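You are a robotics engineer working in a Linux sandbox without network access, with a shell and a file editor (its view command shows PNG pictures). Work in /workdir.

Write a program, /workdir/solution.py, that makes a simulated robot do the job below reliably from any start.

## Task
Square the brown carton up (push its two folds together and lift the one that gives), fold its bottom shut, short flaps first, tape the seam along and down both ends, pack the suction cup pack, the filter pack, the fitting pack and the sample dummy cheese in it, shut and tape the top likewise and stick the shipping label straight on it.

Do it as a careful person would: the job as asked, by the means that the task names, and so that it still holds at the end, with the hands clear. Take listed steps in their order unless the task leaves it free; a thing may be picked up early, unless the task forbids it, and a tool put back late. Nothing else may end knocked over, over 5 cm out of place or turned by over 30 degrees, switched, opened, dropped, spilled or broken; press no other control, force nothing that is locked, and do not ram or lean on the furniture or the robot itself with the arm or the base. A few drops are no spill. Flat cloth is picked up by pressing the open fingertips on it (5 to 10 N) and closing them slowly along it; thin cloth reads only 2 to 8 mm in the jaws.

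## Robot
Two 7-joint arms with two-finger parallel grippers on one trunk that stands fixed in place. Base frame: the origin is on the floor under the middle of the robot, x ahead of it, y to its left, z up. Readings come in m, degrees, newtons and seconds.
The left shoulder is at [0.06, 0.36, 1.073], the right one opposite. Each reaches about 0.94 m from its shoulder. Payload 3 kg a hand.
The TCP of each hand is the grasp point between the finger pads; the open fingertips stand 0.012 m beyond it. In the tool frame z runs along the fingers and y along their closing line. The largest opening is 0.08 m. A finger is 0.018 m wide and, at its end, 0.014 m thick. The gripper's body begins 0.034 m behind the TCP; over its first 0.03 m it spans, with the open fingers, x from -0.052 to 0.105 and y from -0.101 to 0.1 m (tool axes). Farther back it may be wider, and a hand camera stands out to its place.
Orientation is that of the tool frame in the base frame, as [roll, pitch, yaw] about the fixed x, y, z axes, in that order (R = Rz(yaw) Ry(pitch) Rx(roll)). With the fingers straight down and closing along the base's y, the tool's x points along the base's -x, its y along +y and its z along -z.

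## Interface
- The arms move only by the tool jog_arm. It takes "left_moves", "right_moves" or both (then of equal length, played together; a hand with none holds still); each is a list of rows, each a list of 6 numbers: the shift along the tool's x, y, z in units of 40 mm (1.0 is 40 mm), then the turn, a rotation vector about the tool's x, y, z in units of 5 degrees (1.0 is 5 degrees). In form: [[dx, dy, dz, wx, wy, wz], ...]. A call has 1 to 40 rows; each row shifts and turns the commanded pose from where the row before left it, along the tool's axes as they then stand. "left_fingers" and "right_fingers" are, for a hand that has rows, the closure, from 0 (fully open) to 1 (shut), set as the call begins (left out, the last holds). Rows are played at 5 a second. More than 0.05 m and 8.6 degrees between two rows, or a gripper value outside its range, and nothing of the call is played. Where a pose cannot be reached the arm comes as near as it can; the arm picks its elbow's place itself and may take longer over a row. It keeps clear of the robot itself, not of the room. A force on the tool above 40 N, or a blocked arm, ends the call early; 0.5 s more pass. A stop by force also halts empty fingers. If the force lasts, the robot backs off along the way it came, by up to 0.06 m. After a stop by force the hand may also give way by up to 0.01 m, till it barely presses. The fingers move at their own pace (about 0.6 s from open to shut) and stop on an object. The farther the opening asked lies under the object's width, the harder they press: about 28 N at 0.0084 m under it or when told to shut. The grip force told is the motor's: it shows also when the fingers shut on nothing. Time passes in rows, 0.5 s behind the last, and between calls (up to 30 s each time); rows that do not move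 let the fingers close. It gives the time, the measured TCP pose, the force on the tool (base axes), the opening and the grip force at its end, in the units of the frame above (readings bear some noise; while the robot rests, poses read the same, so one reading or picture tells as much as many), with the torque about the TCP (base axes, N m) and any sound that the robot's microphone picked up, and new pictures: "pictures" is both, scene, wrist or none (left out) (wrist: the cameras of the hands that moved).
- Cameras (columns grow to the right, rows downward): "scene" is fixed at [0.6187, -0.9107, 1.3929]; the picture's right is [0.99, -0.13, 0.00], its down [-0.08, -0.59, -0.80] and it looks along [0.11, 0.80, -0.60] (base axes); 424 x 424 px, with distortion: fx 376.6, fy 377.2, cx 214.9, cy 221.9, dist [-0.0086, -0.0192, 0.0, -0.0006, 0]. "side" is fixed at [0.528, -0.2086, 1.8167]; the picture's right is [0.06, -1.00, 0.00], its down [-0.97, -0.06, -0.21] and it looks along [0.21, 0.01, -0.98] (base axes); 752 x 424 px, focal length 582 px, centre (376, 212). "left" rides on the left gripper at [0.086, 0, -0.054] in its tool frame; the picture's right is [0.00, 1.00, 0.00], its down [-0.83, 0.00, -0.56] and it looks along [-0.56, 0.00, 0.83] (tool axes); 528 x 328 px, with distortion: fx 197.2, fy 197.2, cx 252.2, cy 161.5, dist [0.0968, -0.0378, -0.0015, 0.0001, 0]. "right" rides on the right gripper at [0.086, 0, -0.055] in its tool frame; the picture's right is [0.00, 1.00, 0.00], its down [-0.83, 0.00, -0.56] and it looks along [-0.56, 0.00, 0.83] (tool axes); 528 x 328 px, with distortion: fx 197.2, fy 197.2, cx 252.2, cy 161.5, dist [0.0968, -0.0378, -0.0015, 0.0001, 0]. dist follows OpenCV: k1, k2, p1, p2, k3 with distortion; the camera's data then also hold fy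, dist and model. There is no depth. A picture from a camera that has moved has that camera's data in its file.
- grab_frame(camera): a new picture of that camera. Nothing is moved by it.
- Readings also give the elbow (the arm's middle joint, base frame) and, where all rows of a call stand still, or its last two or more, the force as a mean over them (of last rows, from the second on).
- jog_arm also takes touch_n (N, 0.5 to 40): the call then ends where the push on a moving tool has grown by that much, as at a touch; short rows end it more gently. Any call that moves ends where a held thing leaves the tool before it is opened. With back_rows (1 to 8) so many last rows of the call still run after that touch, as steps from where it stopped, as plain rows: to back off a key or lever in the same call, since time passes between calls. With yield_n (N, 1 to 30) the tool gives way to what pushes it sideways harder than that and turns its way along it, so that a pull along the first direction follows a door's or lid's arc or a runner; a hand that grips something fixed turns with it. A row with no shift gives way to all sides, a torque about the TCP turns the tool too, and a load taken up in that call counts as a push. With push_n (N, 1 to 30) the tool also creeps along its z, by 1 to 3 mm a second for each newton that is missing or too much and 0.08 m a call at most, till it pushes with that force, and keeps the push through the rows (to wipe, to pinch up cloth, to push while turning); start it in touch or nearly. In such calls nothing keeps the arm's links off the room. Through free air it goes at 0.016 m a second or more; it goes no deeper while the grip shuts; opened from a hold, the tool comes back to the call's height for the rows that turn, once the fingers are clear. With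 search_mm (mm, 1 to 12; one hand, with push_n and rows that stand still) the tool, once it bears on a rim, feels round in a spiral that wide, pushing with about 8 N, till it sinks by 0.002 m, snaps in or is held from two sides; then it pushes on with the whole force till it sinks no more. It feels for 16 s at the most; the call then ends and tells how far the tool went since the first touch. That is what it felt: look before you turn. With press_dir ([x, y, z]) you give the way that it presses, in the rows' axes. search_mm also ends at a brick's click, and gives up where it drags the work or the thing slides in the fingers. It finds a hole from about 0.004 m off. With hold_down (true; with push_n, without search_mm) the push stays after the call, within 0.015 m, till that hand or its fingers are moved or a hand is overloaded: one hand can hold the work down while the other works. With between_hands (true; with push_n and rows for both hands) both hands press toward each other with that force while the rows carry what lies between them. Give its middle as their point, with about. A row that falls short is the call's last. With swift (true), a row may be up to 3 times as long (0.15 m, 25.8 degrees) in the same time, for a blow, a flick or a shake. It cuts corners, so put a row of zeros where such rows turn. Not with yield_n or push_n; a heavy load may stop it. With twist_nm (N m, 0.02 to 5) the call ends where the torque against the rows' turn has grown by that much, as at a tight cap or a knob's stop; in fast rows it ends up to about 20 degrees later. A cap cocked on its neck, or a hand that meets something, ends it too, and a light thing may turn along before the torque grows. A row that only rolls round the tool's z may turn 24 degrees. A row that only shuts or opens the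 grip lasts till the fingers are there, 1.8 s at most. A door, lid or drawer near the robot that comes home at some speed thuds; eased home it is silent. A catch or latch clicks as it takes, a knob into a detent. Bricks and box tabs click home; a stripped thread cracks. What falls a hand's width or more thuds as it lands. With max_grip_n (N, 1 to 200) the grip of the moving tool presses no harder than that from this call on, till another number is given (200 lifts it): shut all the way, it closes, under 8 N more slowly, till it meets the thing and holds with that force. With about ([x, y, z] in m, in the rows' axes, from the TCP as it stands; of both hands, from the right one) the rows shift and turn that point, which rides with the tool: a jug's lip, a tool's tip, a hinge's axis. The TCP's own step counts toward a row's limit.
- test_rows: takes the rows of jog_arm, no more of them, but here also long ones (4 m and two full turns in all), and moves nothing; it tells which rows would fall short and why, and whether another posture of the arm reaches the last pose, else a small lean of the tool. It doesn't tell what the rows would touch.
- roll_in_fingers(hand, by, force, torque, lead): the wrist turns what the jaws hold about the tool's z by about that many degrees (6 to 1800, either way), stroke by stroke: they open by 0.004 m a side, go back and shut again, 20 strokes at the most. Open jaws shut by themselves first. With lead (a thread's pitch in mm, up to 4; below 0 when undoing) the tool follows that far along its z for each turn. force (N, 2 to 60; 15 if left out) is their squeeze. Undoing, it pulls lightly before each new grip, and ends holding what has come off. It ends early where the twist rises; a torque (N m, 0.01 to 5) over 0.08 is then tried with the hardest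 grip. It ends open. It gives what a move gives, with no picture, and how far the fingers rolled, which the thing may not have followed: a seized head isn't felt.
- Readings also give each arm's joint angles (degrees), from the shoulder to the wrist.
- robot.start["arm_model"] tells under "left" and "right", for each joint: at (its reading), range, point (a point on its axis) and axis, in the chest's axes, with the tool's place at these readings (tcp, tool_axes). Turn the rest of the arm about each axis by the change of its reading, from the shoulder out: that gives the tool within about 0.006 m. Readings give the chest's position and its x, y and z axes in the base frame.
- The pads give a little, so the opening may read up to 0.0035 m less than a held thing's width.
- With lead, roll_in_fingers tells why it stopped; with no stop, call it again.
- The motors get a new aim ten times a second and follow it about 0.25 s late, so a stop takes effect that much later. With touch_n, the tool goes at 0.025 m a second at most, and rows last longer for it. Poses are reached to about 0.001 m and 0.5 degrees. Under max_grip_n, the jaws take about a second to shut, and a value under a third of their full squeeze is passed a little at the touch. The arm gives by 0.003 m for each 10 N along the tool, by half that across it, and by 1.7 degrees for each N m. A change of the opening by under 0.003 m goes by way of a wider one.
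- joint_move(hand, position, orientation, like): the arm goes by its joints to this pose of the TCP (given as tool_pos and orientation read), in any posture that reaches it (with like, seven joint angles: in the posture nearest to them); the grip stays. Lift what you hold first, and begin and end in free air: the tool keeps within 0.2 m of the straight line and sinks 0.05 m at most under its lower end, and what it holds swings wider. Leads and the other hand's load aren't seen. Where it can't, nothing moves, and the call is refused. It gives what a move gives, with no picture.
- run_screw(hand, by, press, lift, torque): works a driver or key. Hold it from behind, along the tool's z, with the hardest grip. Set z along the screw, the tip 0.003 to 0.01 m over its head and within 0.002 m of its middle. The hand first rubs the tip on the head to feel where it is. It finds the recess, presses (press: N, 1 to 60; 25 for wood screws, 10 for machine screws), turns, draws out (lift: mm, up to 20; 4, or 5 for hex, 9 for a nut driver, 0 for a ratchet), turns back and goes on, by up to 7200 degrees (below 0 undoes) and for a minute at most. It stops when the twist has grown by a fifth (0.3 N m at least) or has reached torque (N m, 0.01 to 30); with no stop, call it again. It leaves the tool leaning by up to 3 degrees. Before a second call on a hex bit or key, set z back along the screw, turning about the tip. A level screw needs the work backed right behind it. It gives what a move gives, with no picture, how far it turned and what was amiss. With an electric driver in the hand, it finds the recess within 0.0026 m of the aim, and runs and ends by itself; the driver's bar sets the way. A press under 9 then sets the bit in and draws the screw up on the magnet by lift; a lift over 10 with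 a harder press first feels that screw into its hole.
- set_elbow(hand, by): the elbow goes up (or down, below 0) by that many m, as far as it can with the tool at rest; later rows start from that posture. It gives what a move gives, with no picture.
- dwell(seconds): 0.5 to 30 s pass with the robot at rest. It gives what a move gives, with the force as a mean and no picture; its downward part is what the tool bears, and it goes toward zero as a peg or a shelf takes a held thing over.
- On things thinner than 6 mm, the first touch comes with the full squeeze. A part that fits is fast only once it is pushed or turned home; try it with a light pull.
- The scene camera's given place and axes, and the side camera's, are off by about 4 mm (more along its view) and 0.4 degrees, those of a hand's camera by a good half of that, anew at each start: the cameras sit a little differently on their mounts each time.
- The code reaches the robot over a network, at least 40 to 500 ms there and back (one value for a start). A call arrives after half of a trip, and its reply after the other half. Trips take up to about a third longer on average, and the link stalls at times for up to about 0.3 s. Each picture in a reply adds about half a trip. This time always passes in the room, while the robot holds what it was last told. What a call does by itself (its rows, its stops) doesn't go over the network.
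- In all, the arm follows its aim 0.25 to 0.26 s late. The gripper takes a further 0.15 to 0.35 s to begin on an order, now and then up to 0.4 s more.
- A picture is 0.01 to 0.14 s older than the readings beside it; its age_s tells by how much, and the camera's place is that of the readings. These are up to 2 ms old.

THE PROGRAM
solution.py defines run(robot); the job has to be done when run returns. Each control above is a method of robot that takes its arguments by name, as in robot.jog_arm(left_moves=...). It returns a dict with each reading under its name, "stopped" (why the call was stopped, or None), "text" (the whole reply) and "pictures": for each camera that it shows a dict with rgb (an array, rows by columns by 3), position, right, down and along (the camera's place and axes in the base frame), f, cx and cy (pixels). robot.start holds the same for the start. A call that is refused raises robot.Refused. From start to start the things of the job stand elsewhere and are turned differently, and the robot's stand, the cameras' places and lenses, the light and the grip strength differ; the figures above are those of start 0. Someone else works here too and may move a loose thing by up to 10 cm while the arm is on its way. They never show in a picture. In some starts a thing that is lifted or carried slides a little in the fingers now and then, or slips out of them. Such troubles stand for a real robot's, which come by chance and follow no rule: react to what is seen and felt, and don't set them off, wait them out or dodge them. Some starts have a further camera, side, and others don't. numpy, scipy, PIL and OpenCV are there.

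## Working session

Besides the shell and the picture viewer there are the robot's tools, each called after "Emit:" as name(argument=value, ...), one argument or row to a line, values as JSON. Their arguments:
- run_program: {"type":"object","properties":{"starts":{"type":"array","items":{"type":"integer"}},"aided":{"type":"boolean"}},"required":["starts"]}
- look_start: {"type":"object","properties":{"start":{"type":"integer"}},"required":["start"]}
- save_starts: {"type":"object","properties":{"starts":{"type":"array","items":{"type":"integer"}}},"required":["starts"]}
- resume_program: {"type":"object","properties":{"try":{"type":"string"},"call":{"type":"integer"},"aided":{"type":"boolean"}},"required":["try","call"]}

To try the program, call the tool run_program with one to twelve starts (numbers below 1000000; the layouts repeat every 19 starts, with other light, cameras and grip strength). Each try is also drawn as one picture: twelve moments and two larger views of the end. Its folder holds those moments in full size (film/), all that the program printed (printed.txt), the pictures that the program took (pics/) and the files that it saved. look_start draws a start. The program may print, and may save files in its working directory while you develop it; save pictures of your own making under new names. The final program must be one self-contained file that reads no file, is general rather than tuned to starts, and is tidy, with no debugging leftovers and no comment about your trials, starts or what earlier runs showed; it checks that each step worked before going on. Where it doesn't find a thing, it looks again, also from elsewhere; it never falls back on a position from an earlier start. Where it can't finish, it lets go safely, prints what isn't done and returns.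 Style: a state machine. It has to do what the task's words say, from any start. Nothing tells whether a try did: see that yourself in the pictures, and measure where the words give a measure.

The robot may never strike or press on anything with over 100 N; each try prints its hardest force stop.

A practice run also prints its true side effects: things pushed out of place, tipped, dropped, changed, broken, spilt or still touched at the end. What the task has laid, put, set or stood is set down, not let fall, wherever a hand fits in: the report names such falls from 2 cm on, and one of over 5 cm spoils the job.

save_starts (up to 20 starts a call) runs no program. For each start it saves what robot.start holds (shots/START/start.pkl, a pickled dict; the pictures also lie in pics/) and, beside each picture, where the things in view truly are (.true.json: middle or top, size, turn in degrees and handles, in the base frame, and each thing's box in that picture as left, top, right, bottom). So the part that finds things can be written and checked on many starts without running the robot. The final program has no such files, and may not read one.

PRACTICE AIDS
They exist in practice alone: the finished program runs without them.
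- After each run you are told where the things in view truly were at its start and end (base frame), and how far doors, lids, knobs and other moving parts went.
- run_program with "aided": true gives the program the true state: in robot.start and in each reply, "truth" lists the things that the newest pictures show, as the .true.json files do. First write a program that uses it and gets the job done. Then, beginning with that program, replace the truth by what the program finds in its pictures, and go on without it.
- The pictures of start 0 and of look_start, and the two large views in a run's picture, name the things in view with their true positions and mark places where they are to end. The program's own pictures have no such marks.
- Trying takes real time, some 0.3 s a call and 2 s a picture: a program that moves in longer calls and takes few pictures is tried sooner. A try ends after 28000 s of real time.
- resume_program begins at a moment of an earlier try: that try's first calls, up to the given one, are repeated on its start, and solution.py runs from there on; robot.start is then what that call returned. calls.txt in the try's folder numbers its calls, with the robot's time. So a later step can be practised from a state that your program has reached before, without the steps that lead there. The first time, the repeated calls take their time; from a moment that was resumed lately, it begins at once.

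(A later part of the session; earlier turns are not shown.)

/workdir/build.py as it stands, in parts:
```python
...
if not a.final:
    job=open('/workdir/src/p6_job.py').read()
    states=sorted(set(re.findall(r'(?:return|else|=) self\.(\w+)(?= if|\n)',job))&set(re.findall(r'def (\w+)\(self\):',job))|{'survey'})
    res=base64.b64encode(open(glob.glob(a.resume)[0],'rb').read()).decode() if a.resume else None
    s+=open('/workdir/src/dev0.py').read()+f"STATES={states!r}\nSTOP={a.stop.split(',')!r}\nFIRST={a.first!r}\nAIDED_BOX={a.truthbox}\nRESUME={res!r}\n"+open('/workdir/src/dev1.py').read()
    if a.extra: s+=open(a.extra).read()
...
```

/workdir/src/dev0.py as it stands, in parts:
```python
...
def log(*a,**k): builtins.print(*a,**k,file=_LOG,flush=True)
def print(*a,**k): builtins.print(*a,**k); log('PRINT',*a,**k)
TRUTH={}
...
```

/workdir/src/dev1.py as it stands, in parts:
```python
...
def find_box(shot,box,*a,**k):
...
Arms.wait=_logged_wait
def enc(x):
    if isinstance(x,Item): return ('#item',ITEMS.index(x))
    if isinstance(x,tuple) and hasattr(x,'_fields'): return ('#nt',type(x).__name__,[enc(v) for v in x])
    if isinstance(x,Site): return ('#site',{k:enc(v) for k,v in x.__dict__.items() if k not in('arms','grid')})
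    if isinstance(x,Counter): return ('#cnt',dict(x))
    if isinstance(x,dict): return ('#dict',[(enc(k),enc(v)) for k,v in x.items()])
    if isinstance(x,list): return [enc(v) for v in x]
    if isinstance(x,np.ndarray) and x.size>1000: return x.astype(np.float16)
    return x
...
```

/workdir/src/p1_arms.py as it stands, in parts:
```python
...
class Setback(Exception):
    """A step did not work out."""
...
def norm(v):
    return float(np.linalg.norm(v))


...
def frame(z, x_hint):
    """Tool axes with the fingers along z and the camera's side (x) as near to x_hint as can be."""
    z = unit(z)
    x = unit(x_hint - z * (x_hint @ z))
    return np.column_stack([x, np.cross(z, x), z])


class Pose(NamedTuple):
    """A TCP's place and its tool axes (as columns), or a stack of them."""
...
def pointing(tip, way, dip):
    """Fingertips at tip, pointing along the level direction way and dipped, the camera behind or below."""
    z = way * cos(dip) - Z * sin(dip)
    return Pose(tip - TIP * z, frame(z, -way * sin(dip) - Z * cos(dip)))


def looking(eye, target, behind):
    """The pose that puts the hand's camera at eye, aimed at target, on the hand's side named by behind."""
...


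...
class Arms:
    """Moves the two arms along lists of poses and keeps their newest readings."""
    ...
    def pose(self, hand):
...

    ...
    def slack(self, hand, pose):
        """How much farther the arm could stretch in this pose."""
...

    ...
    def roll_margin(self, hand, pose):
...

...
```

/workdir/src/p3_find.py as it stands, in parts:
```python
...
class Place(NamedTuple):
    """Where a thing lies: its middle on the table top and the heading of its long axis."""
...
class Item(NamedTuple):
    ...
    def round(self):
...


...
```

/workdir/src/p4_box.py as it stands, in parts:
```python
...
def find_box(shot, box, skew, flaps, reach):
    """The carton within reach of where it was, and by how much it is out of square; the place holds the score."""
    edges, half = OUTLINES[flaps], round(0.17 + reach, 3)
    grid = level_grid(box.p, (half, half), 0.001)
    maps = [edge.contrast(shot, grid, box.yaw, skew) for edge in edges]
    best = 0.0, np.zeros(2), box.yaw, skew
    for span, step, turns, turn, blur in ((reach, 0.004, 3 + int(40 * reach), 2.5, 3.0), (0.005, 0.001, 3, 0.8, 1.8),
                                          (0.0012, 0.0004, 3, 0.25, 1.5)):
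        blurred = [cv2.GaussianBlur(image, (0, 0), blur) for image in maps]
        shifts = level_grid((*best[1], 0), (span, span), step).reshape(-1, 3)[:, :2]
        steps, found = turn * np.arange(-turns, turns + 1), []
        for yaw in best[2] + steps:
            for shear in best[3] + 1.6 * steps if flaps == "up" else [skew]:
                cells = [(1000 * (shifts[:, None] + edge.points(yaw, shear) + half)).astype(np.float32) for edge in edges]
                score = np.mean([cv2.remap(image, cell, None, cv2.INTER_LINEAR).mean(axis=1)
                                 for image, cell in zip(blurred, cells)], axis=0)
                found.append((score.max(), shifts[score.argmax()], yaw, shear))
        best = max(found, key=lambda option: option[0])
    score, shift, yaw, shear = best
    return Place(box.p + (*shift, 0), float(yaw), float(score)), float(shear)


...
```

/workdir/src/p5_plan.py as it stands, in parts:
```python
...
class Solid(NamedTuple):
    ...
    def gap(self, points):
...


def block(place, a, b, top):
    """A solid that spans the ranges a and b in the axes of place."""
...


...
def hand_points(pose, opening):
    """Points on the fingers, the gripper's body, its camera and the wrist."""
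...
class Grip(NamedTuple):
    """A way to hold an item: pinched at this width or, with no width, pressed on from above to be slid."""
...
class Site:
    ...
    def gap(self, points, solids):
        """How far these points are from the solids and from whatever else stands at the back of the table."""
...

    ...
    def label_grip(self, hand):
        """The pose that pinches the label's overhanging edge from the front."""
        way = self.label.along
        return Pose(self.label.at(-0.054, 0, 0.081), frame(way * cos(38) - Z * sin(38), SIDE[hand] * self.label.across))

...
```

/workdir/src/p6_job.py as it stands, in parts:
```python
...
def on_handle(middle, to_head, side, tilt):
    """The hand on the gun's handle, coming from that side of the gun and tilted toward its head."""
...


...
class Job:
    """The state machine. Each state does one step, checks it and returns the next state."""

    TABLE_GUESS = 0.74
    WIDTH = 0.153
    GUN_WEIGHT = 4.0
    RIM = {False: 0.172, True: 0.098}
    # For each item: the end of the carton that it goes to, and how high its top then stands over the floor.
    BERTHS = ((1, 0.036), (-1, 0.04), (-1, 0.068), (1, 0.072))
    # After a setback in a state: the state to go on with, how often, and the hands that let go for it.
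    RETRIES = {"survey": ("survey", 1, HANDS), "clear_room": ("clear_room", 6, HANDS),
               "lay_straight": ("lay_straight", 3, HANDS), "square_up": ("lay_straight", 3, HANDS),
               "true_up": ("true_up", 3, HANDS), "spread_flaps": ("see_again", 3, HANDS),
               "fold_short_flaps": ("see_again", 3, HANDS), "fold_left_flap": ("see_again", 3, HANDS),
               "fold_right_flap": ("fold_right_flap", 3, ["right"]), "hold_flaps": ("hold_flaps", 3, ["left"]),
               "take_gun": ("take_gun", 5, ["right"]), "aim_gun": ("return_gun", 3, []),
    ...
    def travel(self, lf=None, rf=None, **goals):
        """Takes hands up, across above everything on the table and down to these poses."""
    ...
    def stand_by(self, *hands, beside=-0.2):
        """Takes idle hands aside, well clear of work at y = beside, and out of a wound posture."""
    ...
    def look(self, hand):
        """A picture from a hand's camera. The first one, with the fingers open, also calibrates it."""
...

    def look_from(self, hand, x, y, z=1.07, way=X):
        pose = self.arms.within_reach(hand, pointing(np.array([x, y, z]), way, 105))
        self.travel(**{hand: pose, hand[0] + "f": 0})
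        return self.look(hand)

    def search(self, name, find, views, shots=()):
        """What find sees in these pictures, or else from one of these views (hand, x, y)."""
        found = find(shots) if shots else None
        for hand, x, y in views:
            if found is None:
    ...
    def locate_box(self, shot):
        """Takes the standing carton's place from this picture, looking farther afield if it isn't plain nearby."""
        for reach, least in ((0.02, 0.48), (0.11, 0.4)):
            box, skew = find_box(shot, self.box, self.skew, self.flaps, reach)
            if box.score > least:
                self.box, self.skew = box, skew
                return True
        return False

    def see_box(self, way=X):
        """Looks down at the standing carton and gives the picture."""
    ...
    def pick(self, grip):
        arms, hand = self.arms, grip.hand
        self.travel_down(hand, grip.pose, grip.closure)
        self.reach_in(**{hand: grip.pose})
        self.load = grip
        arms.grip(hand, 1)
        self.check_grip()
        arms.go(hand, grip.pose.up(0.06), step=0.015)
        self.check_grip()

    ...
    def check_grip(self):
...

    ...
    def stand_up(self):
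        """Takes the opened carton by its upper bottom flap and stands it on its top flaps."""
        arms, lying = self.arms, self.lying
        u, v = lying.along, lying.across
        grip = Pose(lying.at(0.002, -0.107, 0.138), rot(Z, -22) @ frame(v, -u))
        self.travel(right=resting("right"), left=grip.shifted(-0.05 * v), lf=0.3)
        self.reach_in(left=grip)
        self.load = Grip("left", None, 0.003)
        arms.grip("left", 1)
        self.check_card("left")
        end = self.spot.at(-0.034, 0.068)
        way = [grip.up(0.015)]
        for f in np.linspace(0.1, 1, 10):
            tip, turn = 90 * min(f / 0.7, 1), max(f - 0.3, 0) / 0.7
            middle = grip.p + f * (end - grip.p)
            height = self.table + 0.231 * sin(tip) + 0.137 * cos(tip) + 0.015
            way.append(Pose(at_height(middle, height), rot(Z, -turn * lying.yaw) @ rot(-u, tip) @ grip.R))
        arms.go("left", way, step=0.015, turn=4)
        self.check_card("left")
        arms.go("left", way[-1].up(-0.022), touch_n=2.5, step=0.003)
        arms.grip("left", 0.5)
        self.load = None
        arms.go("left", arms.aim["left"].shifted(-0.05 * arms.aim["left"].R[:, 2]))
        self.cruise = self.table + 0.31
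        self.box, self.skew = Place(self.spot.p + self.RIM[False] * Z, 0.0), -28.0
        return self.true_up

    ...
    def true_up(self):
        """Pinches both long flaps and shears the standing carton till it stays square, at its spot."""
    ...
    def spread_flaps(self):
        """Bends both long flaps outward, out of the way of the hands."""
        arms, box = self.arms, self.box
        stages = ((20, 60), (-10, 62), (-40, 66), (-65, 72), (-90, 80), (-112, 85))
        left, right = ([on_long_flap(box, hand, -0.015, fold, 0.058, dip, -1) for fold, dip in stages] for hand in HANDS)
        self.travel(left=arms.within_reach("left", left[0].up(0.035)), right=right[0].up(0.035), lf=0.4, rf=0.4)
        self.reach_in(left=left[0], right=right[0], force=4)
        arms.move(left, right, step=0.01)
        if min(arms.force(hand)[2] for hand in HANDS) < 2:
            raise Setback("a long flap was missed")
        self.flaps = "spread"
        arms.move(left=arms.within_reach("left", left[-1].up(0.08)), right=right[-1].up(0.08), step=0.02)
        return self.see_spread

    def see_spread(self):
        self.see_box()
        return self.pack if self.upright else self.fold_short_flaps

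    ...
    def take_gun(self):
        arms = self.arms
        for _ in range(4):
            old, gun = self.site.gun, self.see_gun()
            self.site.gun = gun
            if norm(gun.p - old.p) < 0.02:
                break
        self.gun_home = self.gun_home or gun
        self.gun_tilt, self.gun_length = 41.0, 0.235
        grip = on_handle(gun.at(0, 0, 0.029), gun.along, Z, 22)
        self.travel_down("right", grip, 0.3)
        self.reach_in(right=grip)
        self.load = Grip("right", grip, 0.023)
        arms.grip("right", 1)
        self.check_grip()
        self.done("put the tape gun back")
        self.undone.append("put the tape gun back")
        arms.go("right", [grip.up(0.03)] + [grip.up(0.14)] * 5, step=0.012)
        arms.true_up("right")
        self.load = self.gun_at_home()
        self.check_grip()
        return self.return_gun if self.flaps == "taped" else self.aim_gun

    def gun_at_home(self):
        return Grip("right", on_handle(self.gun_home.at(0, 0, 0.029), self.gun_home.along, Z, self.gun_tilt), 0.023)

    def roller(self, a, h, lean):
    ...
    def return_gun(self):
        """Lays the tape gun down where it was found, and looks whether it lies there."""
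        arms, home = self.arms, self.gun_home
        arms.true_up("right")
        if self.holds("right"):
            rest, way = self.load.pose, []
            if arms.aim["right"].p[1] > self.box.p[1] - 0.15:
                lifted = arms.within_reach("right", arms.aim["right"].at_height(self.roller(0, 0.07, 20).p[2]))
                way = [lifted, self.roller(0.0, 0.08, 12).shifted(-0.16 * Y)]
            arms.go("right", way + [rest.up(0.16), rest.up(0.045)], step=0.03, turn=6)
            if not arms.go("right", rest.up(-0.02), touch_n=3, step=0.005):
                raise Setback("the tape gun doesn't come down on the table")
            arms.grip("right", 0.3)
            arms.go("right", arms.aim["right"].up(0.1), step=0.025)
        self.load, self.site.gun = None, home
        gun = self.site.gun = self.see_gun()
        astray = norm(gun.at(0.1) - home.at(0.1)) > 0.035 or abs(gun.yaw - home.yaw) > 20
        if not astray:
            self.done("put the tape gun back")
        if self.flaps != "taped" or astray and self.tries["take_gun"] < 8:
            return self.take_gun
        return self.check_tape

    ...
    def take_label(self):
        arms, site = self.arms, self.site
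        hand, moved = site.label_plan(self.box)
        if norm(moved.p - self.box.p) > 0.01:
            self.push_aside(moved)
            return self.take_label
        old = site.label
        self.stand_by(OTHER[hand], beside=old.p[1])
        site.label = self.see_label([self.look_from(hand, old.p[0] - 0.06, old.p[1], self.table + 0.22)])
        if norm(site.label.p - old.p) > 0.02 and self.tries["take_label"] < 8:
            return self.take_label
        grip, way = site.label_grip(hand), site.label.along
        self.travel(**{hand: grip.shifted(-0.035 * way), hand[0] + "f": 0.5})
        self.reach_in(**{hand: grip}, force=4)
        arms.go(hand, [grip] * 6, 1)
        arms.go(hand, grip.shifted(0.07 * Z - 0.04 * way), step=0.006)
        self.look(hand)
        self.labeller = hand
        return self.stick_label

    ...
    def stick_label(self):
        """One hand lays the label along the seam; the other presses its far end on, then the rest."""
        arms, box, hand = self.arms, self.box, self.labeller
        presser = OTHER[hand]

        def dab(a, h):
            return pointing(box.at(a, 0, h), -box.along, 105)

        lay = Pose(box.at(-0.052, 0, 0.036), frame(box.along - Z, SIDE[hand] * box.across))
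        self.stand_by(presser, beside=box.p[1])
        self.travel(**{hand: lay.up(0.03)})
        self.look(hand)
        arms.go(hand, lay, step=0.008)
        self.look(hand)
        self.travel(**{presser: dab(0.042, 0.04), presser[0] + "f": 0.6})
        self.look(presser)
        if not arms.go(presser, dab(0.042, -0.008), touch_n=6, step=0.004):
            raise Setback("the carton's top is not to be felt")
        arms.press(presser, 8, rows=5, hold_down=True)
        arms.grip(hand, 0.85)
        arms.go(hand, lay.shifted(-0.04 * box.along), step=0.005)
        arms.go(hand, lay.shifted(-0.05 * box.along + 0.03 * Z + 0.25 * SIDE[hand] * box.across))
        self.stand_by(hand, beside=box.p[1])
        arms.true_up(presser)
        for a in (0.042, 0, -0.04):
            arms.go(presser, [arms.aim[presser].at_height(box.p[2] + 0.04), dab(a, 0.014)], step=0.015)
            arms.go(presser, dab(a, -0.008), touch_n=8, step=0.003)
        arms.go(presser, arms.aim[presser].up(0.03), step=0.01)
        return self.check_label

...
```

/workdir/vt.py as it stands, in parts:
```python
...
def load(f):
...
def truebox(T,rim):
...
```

```bash
cd /workdir; python3 - <<'E'
def edit(p,pairs):
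    s=open(p).read()
    for a,b in pairs:
        assert s.count(a)==1,(p,s.count(a),a); s=s.replace(a,b)
    open(p,'w').write(s)
edit('src/p4_box.py',[('''                found.append((score.max(), shifts[score.argmax()], yaw, shear))
        best = max(found, key=lambda option: option[0])
    score, shift, yaw, shear = best''','''                i = np.argmax(score - doubt)
                found.append((score[i] - doubt[i], shifts[i], yaw, shear, score[i]))
        best = max(found, key=lambda option: option[0])
    _, shift, yaw, shear, score = best'''),
('''        steps, found = turn * np.arange(-turns, turns + 1), []
''','''        doubt = 0.08 * np.linalg.norm(shifts, axis=1) / reach
        steps, found = turn * np.arange(-turns, turns + 1), []
''')])
edit('src/p6_job.py',[('''        return self.see_spread

    def see_spread(self):
        self.see_box()
''',''),
("((0.02, 0.48), (0.11, 0.4))","((0.03 if self.flaps == \"up\" else 0.018, 0.46), (0.11, 0.4))"),
("self.box, self.skew = Place(self.spot.p + self.RIM[False] * Z, 0.0), -28.0","self.box, self.skew = Place(self.spot.at(0.015, 0, self.RIM[False]), 0.0), -27.0"),
('''        self.load = self.gun_at_home()
        self.check_grip()
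        return self.return_gun if self.flaps == "taped" else self.aim_gun

    def gun_at_home(self):
        return Grip("right", on_handle(self.gun_home.at(0, 0, 0.029), self.gun_home.along, Z, self.gun_tilt), 0.023)
''','''        self.load = self.load._replace(pose=on_handle(self.gun_home.at(0, 0, 0.029), self.gun_home.along, Z, 28))
        self.check_grip()
        return self.return_gun if self.flaps == "taped" else self.aim_gun
'''),
('''        self.load = self.gun_at_home()
        self.check_grip()
        if aside''','''        self.check_grip()
        if aside'''),
('''rest.up(0.16), rest.up(0.045)], step=0.03, turn=6)
            if not arms.go("right", rest.up(-0.02), touch_n=3, step=0.005):
                raise Setback("the tape gun doesn't come down on the table")
''','''rest.up(0.18), rest.up(0.07)], step=0.03, turn=6)
            arms.go("right", rest.up(-0.006), touch_n=10, step=0.005)
            if arms.pose("right").p[2] - rest.p[2] > 0.02:
                raise Setback("the tape gun doesn't come down on the table")
'''),
('''        def dab(a, h):
            return pointing(box.at(a, 0, h), -box.along, 105)

        lay = Pose(box.at(-0.052, 0, 0.036), frame(box.along - Z, SIDE[hand] * box.across))
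''','''        def dab(a, h):
            return pointing(box.at(a, self.LABEL_ASIDE, h), -box.along, 75)

        lay = Pose(box.at(-0.052, self.LABEL_ASIDE, 0.036), frame(box.along - Z, SIDE[hand] * box.across))
'''),
('''        self.look(hand)
        arms.go(hand, lay, step=0.008)
        self.look(hand)
        self.travel(**{presser: dab(0.042, 0.04), presser[0] + "f": 0.6})
        self.look(presser)
''','''        arms.go(hand, lay, step=0.008)
        self.look(hand)
        self.travel(**{presser: dab(0.075, 0.07), presser[0] + "f": 0})
        self.look(presser)
        arms.go(presser, dab(0.042, 0.025), 0.6, step=0.015)
'''),
('''        self.look(hand)
        self.labeller = hand''','''        self.labeller = hand'''),
("    GUN_WEIGHT = 4.0\n","    GUN_WEIGHT = 4.0\n    LABEL_ASIDE = -0.03\n"),
])
edit('src/p5_plan.py',[("self.label.at(-0.054, 0, 0.081)","self.label.at(-0.054, 0, 0.084)")])
s=open('src/dev1.py').read()
s=s.replace("def enc(x):",'''_check_tape=Job.check_tape
def _inspect(self):
    r=_check_tape(self); b=self.box; a=self.arms
    if self.upright and TRUTH:
        try:
            self.travel(left=looking(b.at(-0.24,0.05,0.06),b.at(-0.105,0,-0.045),-X),lf=0); self.look('left'); self.stand_by('left')
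            self.travel(right=looking(b.at(0.17,-0.07,0.1),b.at(0.105,0,-0.045),-Y),rf=0); self.look('right'); self.stand_by('right')
        except Setback as e: log('inspect',e); a.true_up(*HANDS); self.stand_by(*HANDS)
    return r
Job.check_tape=_inspect
def enc(x):''')
open('src/dev1.py','w').write(s)
E
python3 build.py; python3 - < /tmp/lint.py; python3 - <<'E'
from vt import *
exec(open('/workdir/src/p5_plan.py').read())
for n in ('048','060','067','089','131','140','147','174','188','215','242','264','307'):
    S=load(f'runs/046_start23/shot_{n}_right.pkl'); box=Place(*S.extra['box']); t,sk=truebox(S.truth,box.p[2])
    st={'048':'up','060':'up','140':'up','089':'shut','264':'shut','131':'taped','307':'taped'}.get(n,'spread')
    if n=='048': box=Place(box.at(.015),0)
    b,s=find_box(S,box,-27 if n=='048' else 1,st,.03 if st=='up' else .018); print(n,st,(1e3*(b.p-t.p))[:2],round(b.yaw-t.yaw,1),round(b.score,2))
class R: start=pickle.load(open('/workdir/shots/0/start.pkl','rb'))
arms=Arms(R); b=Place(np.array([.705,-.21,.838]),0)
for h,p in (('left',looking(b.at(-0.24,0.05,0.06),b.at(-0.105,0,-0.045),-X)),('right',looking(b.at(0.17,-0.07,0.1),b.at(0.105,0,-0.045),-Y))):
    P=hand_points(p,.08); print(p.p,p.R[:,2],arms.slack(h,p),arms.roll_margin(h,p),block(b,(-.11,.11),(-.08,.08),.84).gap(P).min(),P[:,0].max(),P[:,2].min())
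E
```

```text
1953 lines
never used __getattr__
048 up [3.4 0.3] 0.3 0.64
060 up [0.6 0.1] -0.2 0.53
067 spread [ 0.9 -0.6] -0.3 0.59
089 shut [ 1.  -0.6] 0.1 0.53
131 taped [ 0.674 -0.404] -0.8 0.49
140 up [2.974 0.796] 0.3 0.58
147 spread [ 2.974 -0.804] 0.0 0.63
174 spread [ 2.474 -0.804] 0.0 0.63
188 spread [1.374 0.396] 0.0 0.63
215 spread [1.174 0.396] 0.0 0.62
242 spread [ 2.574 -0.804] 0.0 0.63
264 shut [1.474 0.596] 0.9 0.53
307 taped [-1.303  0.286] -0.2 0.49
[ 0.562 -0.173  0.871] [ 0.263 -0.415 -0.871] 0.1545236033958577 68.84342147134146 0.020941904009901324 0.6032700826398096 0.8351420053991312
[ 0.847 -0.205  0.875] [-0.403 -0.178 -0.898] -0.10141697172139097 127.94669241623285 0.0392453325479275 0.9775298087810208 0.840794077563194
```

```bash
cd /workdir && ls && cat src/dev1.py && wc -l src/*.py
```

```text
__pycache__
build.py
camu.py
e0.py
e1.py
exp_square.py
k1.py
kin.py
l.sh
layouts.py
lg.sh
lib0.py
mont.py
pics
runs
shots
solution.py
src
src_bak_2330
start0
v
vt.py

# ======== dev harness
import zlib
_orig_find=Pattern.find
def _logged_find(self,shots,centre,half,yaws=None):
    r=_orig_find(self,shots,centre,half,yaws)
    name={id(i.pattern):i.name for i in ITEMS}.get(id(self)) or {id(FLAT_CARTON):'brown carton',id(LABEL):'shipping label',id(STUCK_LABEL):'shipping label'}.get(id(self))
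    if name:
        t=TRUTH.get(name)
        if r is None: log('    find',name,'NONE')
        elif t:
            c=np.array(t['centre'])+(.075*heading(t['yaw']) if name=='brown carton' else 0)
            log('    find %s at %.3f %.3f yaw %.0f score %.2f err %.1f %.1f mm %.1f deg'%(name,*r.p[:2],r.yaw,r.score,*(1e3*(r.p-c)[:2]),wrap(r.yaw-t['yaw'],90)))
        else: log('    find %s at %.3f %.3f yaw %.0f score %.2f'%(name,*r.p[:2],r.yaw,r.score))
    return r
Pattern.find=_logged_find
_orig_gun=find_gun
def find_gun(shots,centre,half):
    r=_orig_gun(shots,centre,half); t=TRUTH.get('blue tape gun')
    log('    find gun',r and (r.p,round(r.yaw,1),round(r.score,2)),t and (t.get('handles'),t['yaw'])); return r
_orig_roller=find_roller
def find_roller(*a):
    r=_orig_roller(*a); t=SPY[0].fresh.get('blue tape gun'); log('    roller',r,'tilt',SPY[0].job.gun_tilt,t and t.get('tilt')); return r
def true_box(T,rim):
    f,b=T['brown carton'],T['brown carton back wall']; F,B=np.array(f['centre']),np.array(b['centre'])
    yaw=wrap(f['yaw'],180); d=(B-F)*np.sign(B[1]-F[1]); c=(F+B)/2
    if 'brown carton left wall' in T: skew=(T['brown carton left wall']['now']-90)*(1 if rim>.88 else -1)
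    else: skew=azimuth(d)-90-yaw
    return Place(at_height(c,rim),float(yaw+0)),float(skew)
def flapstr(new):
    c=new.get('brown carton',{})
    return ' '.join([str(c.get('centre')),'yaw',str(c.get('yaw')),'tilt',str(c.get('tilt'))]+sorted(''.join(w[0] for w in k.split()[2:4])+'='+str(round(v['now'])) for k,v in new.items() if 'now' in v))
_real_box=globals().get('find_box')
SPY=[None]
def find_box(shot,box,*a,**k):
    spy=SPY[0]; T=dict(spy.fresh)
    if AIDED_BOX and not('brown carton' in T and 'brown carton back wall' in T):
        spy.grab_frame(camera='scene'); T.update(spy.fresh)
    ok='brown carton' in T and 'brown carton back wall' in T
    t=true_box(T,box.p[2]) if ok else None
    if ok: log('    truebox %s yaw %.1f skew %.1f |'%(t[0].p,t[0].yaw,t[1]),flapstr(T))
    if AIDED_BOX: return t
    r=_real_box(shot,box,*a,**k); log('    box %s yaw %.1f skew %.1f score %.2f'%(r[0].p,r[0].yaw,r[1],r[0].score),*a[1:]); return r
DEBUG_ANGLES=True
_cover=tape_cover
def tape_cover(*a):
    r=_cover(*a); log('    tape cover',r); return r
_wait=Arms.wait
def _logged_wait(self,seconds):
    _wait(self,seconds)
    if TRUTH and DEBUG_ANGLES: angles(self)
Arms.wait=_logged_wait
_check_tape=Job.check_tape
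def _inspect(self):
    r=_check_tape(self); b=self.box; a=self.arms
    if self.upright and TRUTH:
        try:
            self.travel(left=looking(b.at(-0.24,0.05,0.06),b.at(-0.105,0,-0.045),-X),lf=0); self.look('left'); self.stand_by('left')
            self.travel(right=looking(b.at(0.17,-0.07,0.1),b.at(0.105,0,-0.045),-Y),rf=0); self.look('right'); self.stand_by('right')
        except Setback as e: log('inspect',e); a.true_up(*HANDS); self.stand_by(*HANDS)
    return r
Job.check_tape=_inspect
def enc(x):
    if isinstance(x,Item): return ('#item',ITEMS.index(x))
    if isinstance(x,tuple) and hasattr(x,'_fields'): return ('#nt',type(x).__name__,[enc(v) for v in x])
    if isinstance(x,Site): return ('#site',{k:enc(v) for k,v in x.__dict__.items() if k not in('arms','grid')})
    if isinstance(x,Counter): return ('#cnt',dict(x))
    if isinstance(x,dict): return ('#dict',[(enc(k),enc(v)) for k,v in x.items()])
    if isinstance(x,list): return [enc(v) for v in x]
    if isinstance(x,np.ndarray) and x.size>1000: return x.astype(np.float16)
    return x
def dec(x,job):
    if isinstance(x,tuple) and x and isinstance(x[0],str) and x[0].startswith('#'):
        if x[0]=='#item': return ITEMS[x[1]]
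        if x[0]=='#nt': return globals()[x[1]](*[dec(v,job) for v in x[2]])
        if x[0]=='#cnt': return Counter(x[1])
        if x[0]=='#dict': return {dec(k,job):dec(v,job) for k,v in x[1]}
        s=Site.__new__(Site); s.__dict__={k:dec(v,job) for k,v in x[1].items()}; s.arms=job.arms; s.grid=level_grid((*s.MIDDLE,s.table),s.HALF,s.PITCH); return s
    if isinstance(x,list): return [dec(v,job) for v in x]
    if isinstance(x,np.ndarray) and x.dtype==np.float16: return x.astype(np.float32)
    return x
def run(robot):
    global BASE
    spy=SPY[0]=Spy(robot); names=[n for n in STATES]
    def wrapstate(n):
        f=getattr(Job,n)
        def g(self):
            call=spy.n+BASE
            key=n+('_top' if self.upright else '')
            spy.job=self; spy.state=key
            log('STATE',key,'call',call,'t=%.0f'%self.arms.reply['time'],_time.strftime('%H:%M:%S',_time.gmtime()))
            d={k:enc(v) for k,v in self.__dict__.items() if k not in('robot','arms','survey')}
            open('state_%03d_%s.pkl'%(call,key),'wb').write(zlib.compress(pickle.dumps((n,call,d,enc(self.arms.aim)))))
            if key in STOP: return None
            return f(self)
        g.__name__=n; setattr(Job,n,g)
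    for n in names: wrapstate(n)
    if RESUME:
        n,BASE,d,aim=pickle.loads(zlib.decompress(base64.b64decode(RESUME)))
        job=Job.__new__(Job); job.robot=spy
        if 'chest position' not in spy.start: spy.start['chest position']=[0,0,1.073]
        fresh=Job(spy); job.__dict__.update(fresh.__dict__); job.__dict__.update({k:dec(v,job) for k,v in d.items()}); job.arms.aim=dec(aim,job)
        job.survey=getattr(job,FIRST or n)
    else: job=Job(spy)
    try: job.run()
    except Exception: log(traceback.format_exc()); raise
    log('END t=%.0f calls %d'%(job.arms.reply['time'],spy.n+BASE))
    48 src/dev0.py
   107 src/dev1.py
   261 src/p1_arms.py
   125 src/p2_shot.py
   174 src/p3_find.py
    60 src/p4_box.py
   312 src/p5_plan.py
   861 src/p6_job.py
    23 src/t1.py
  1971 total
```

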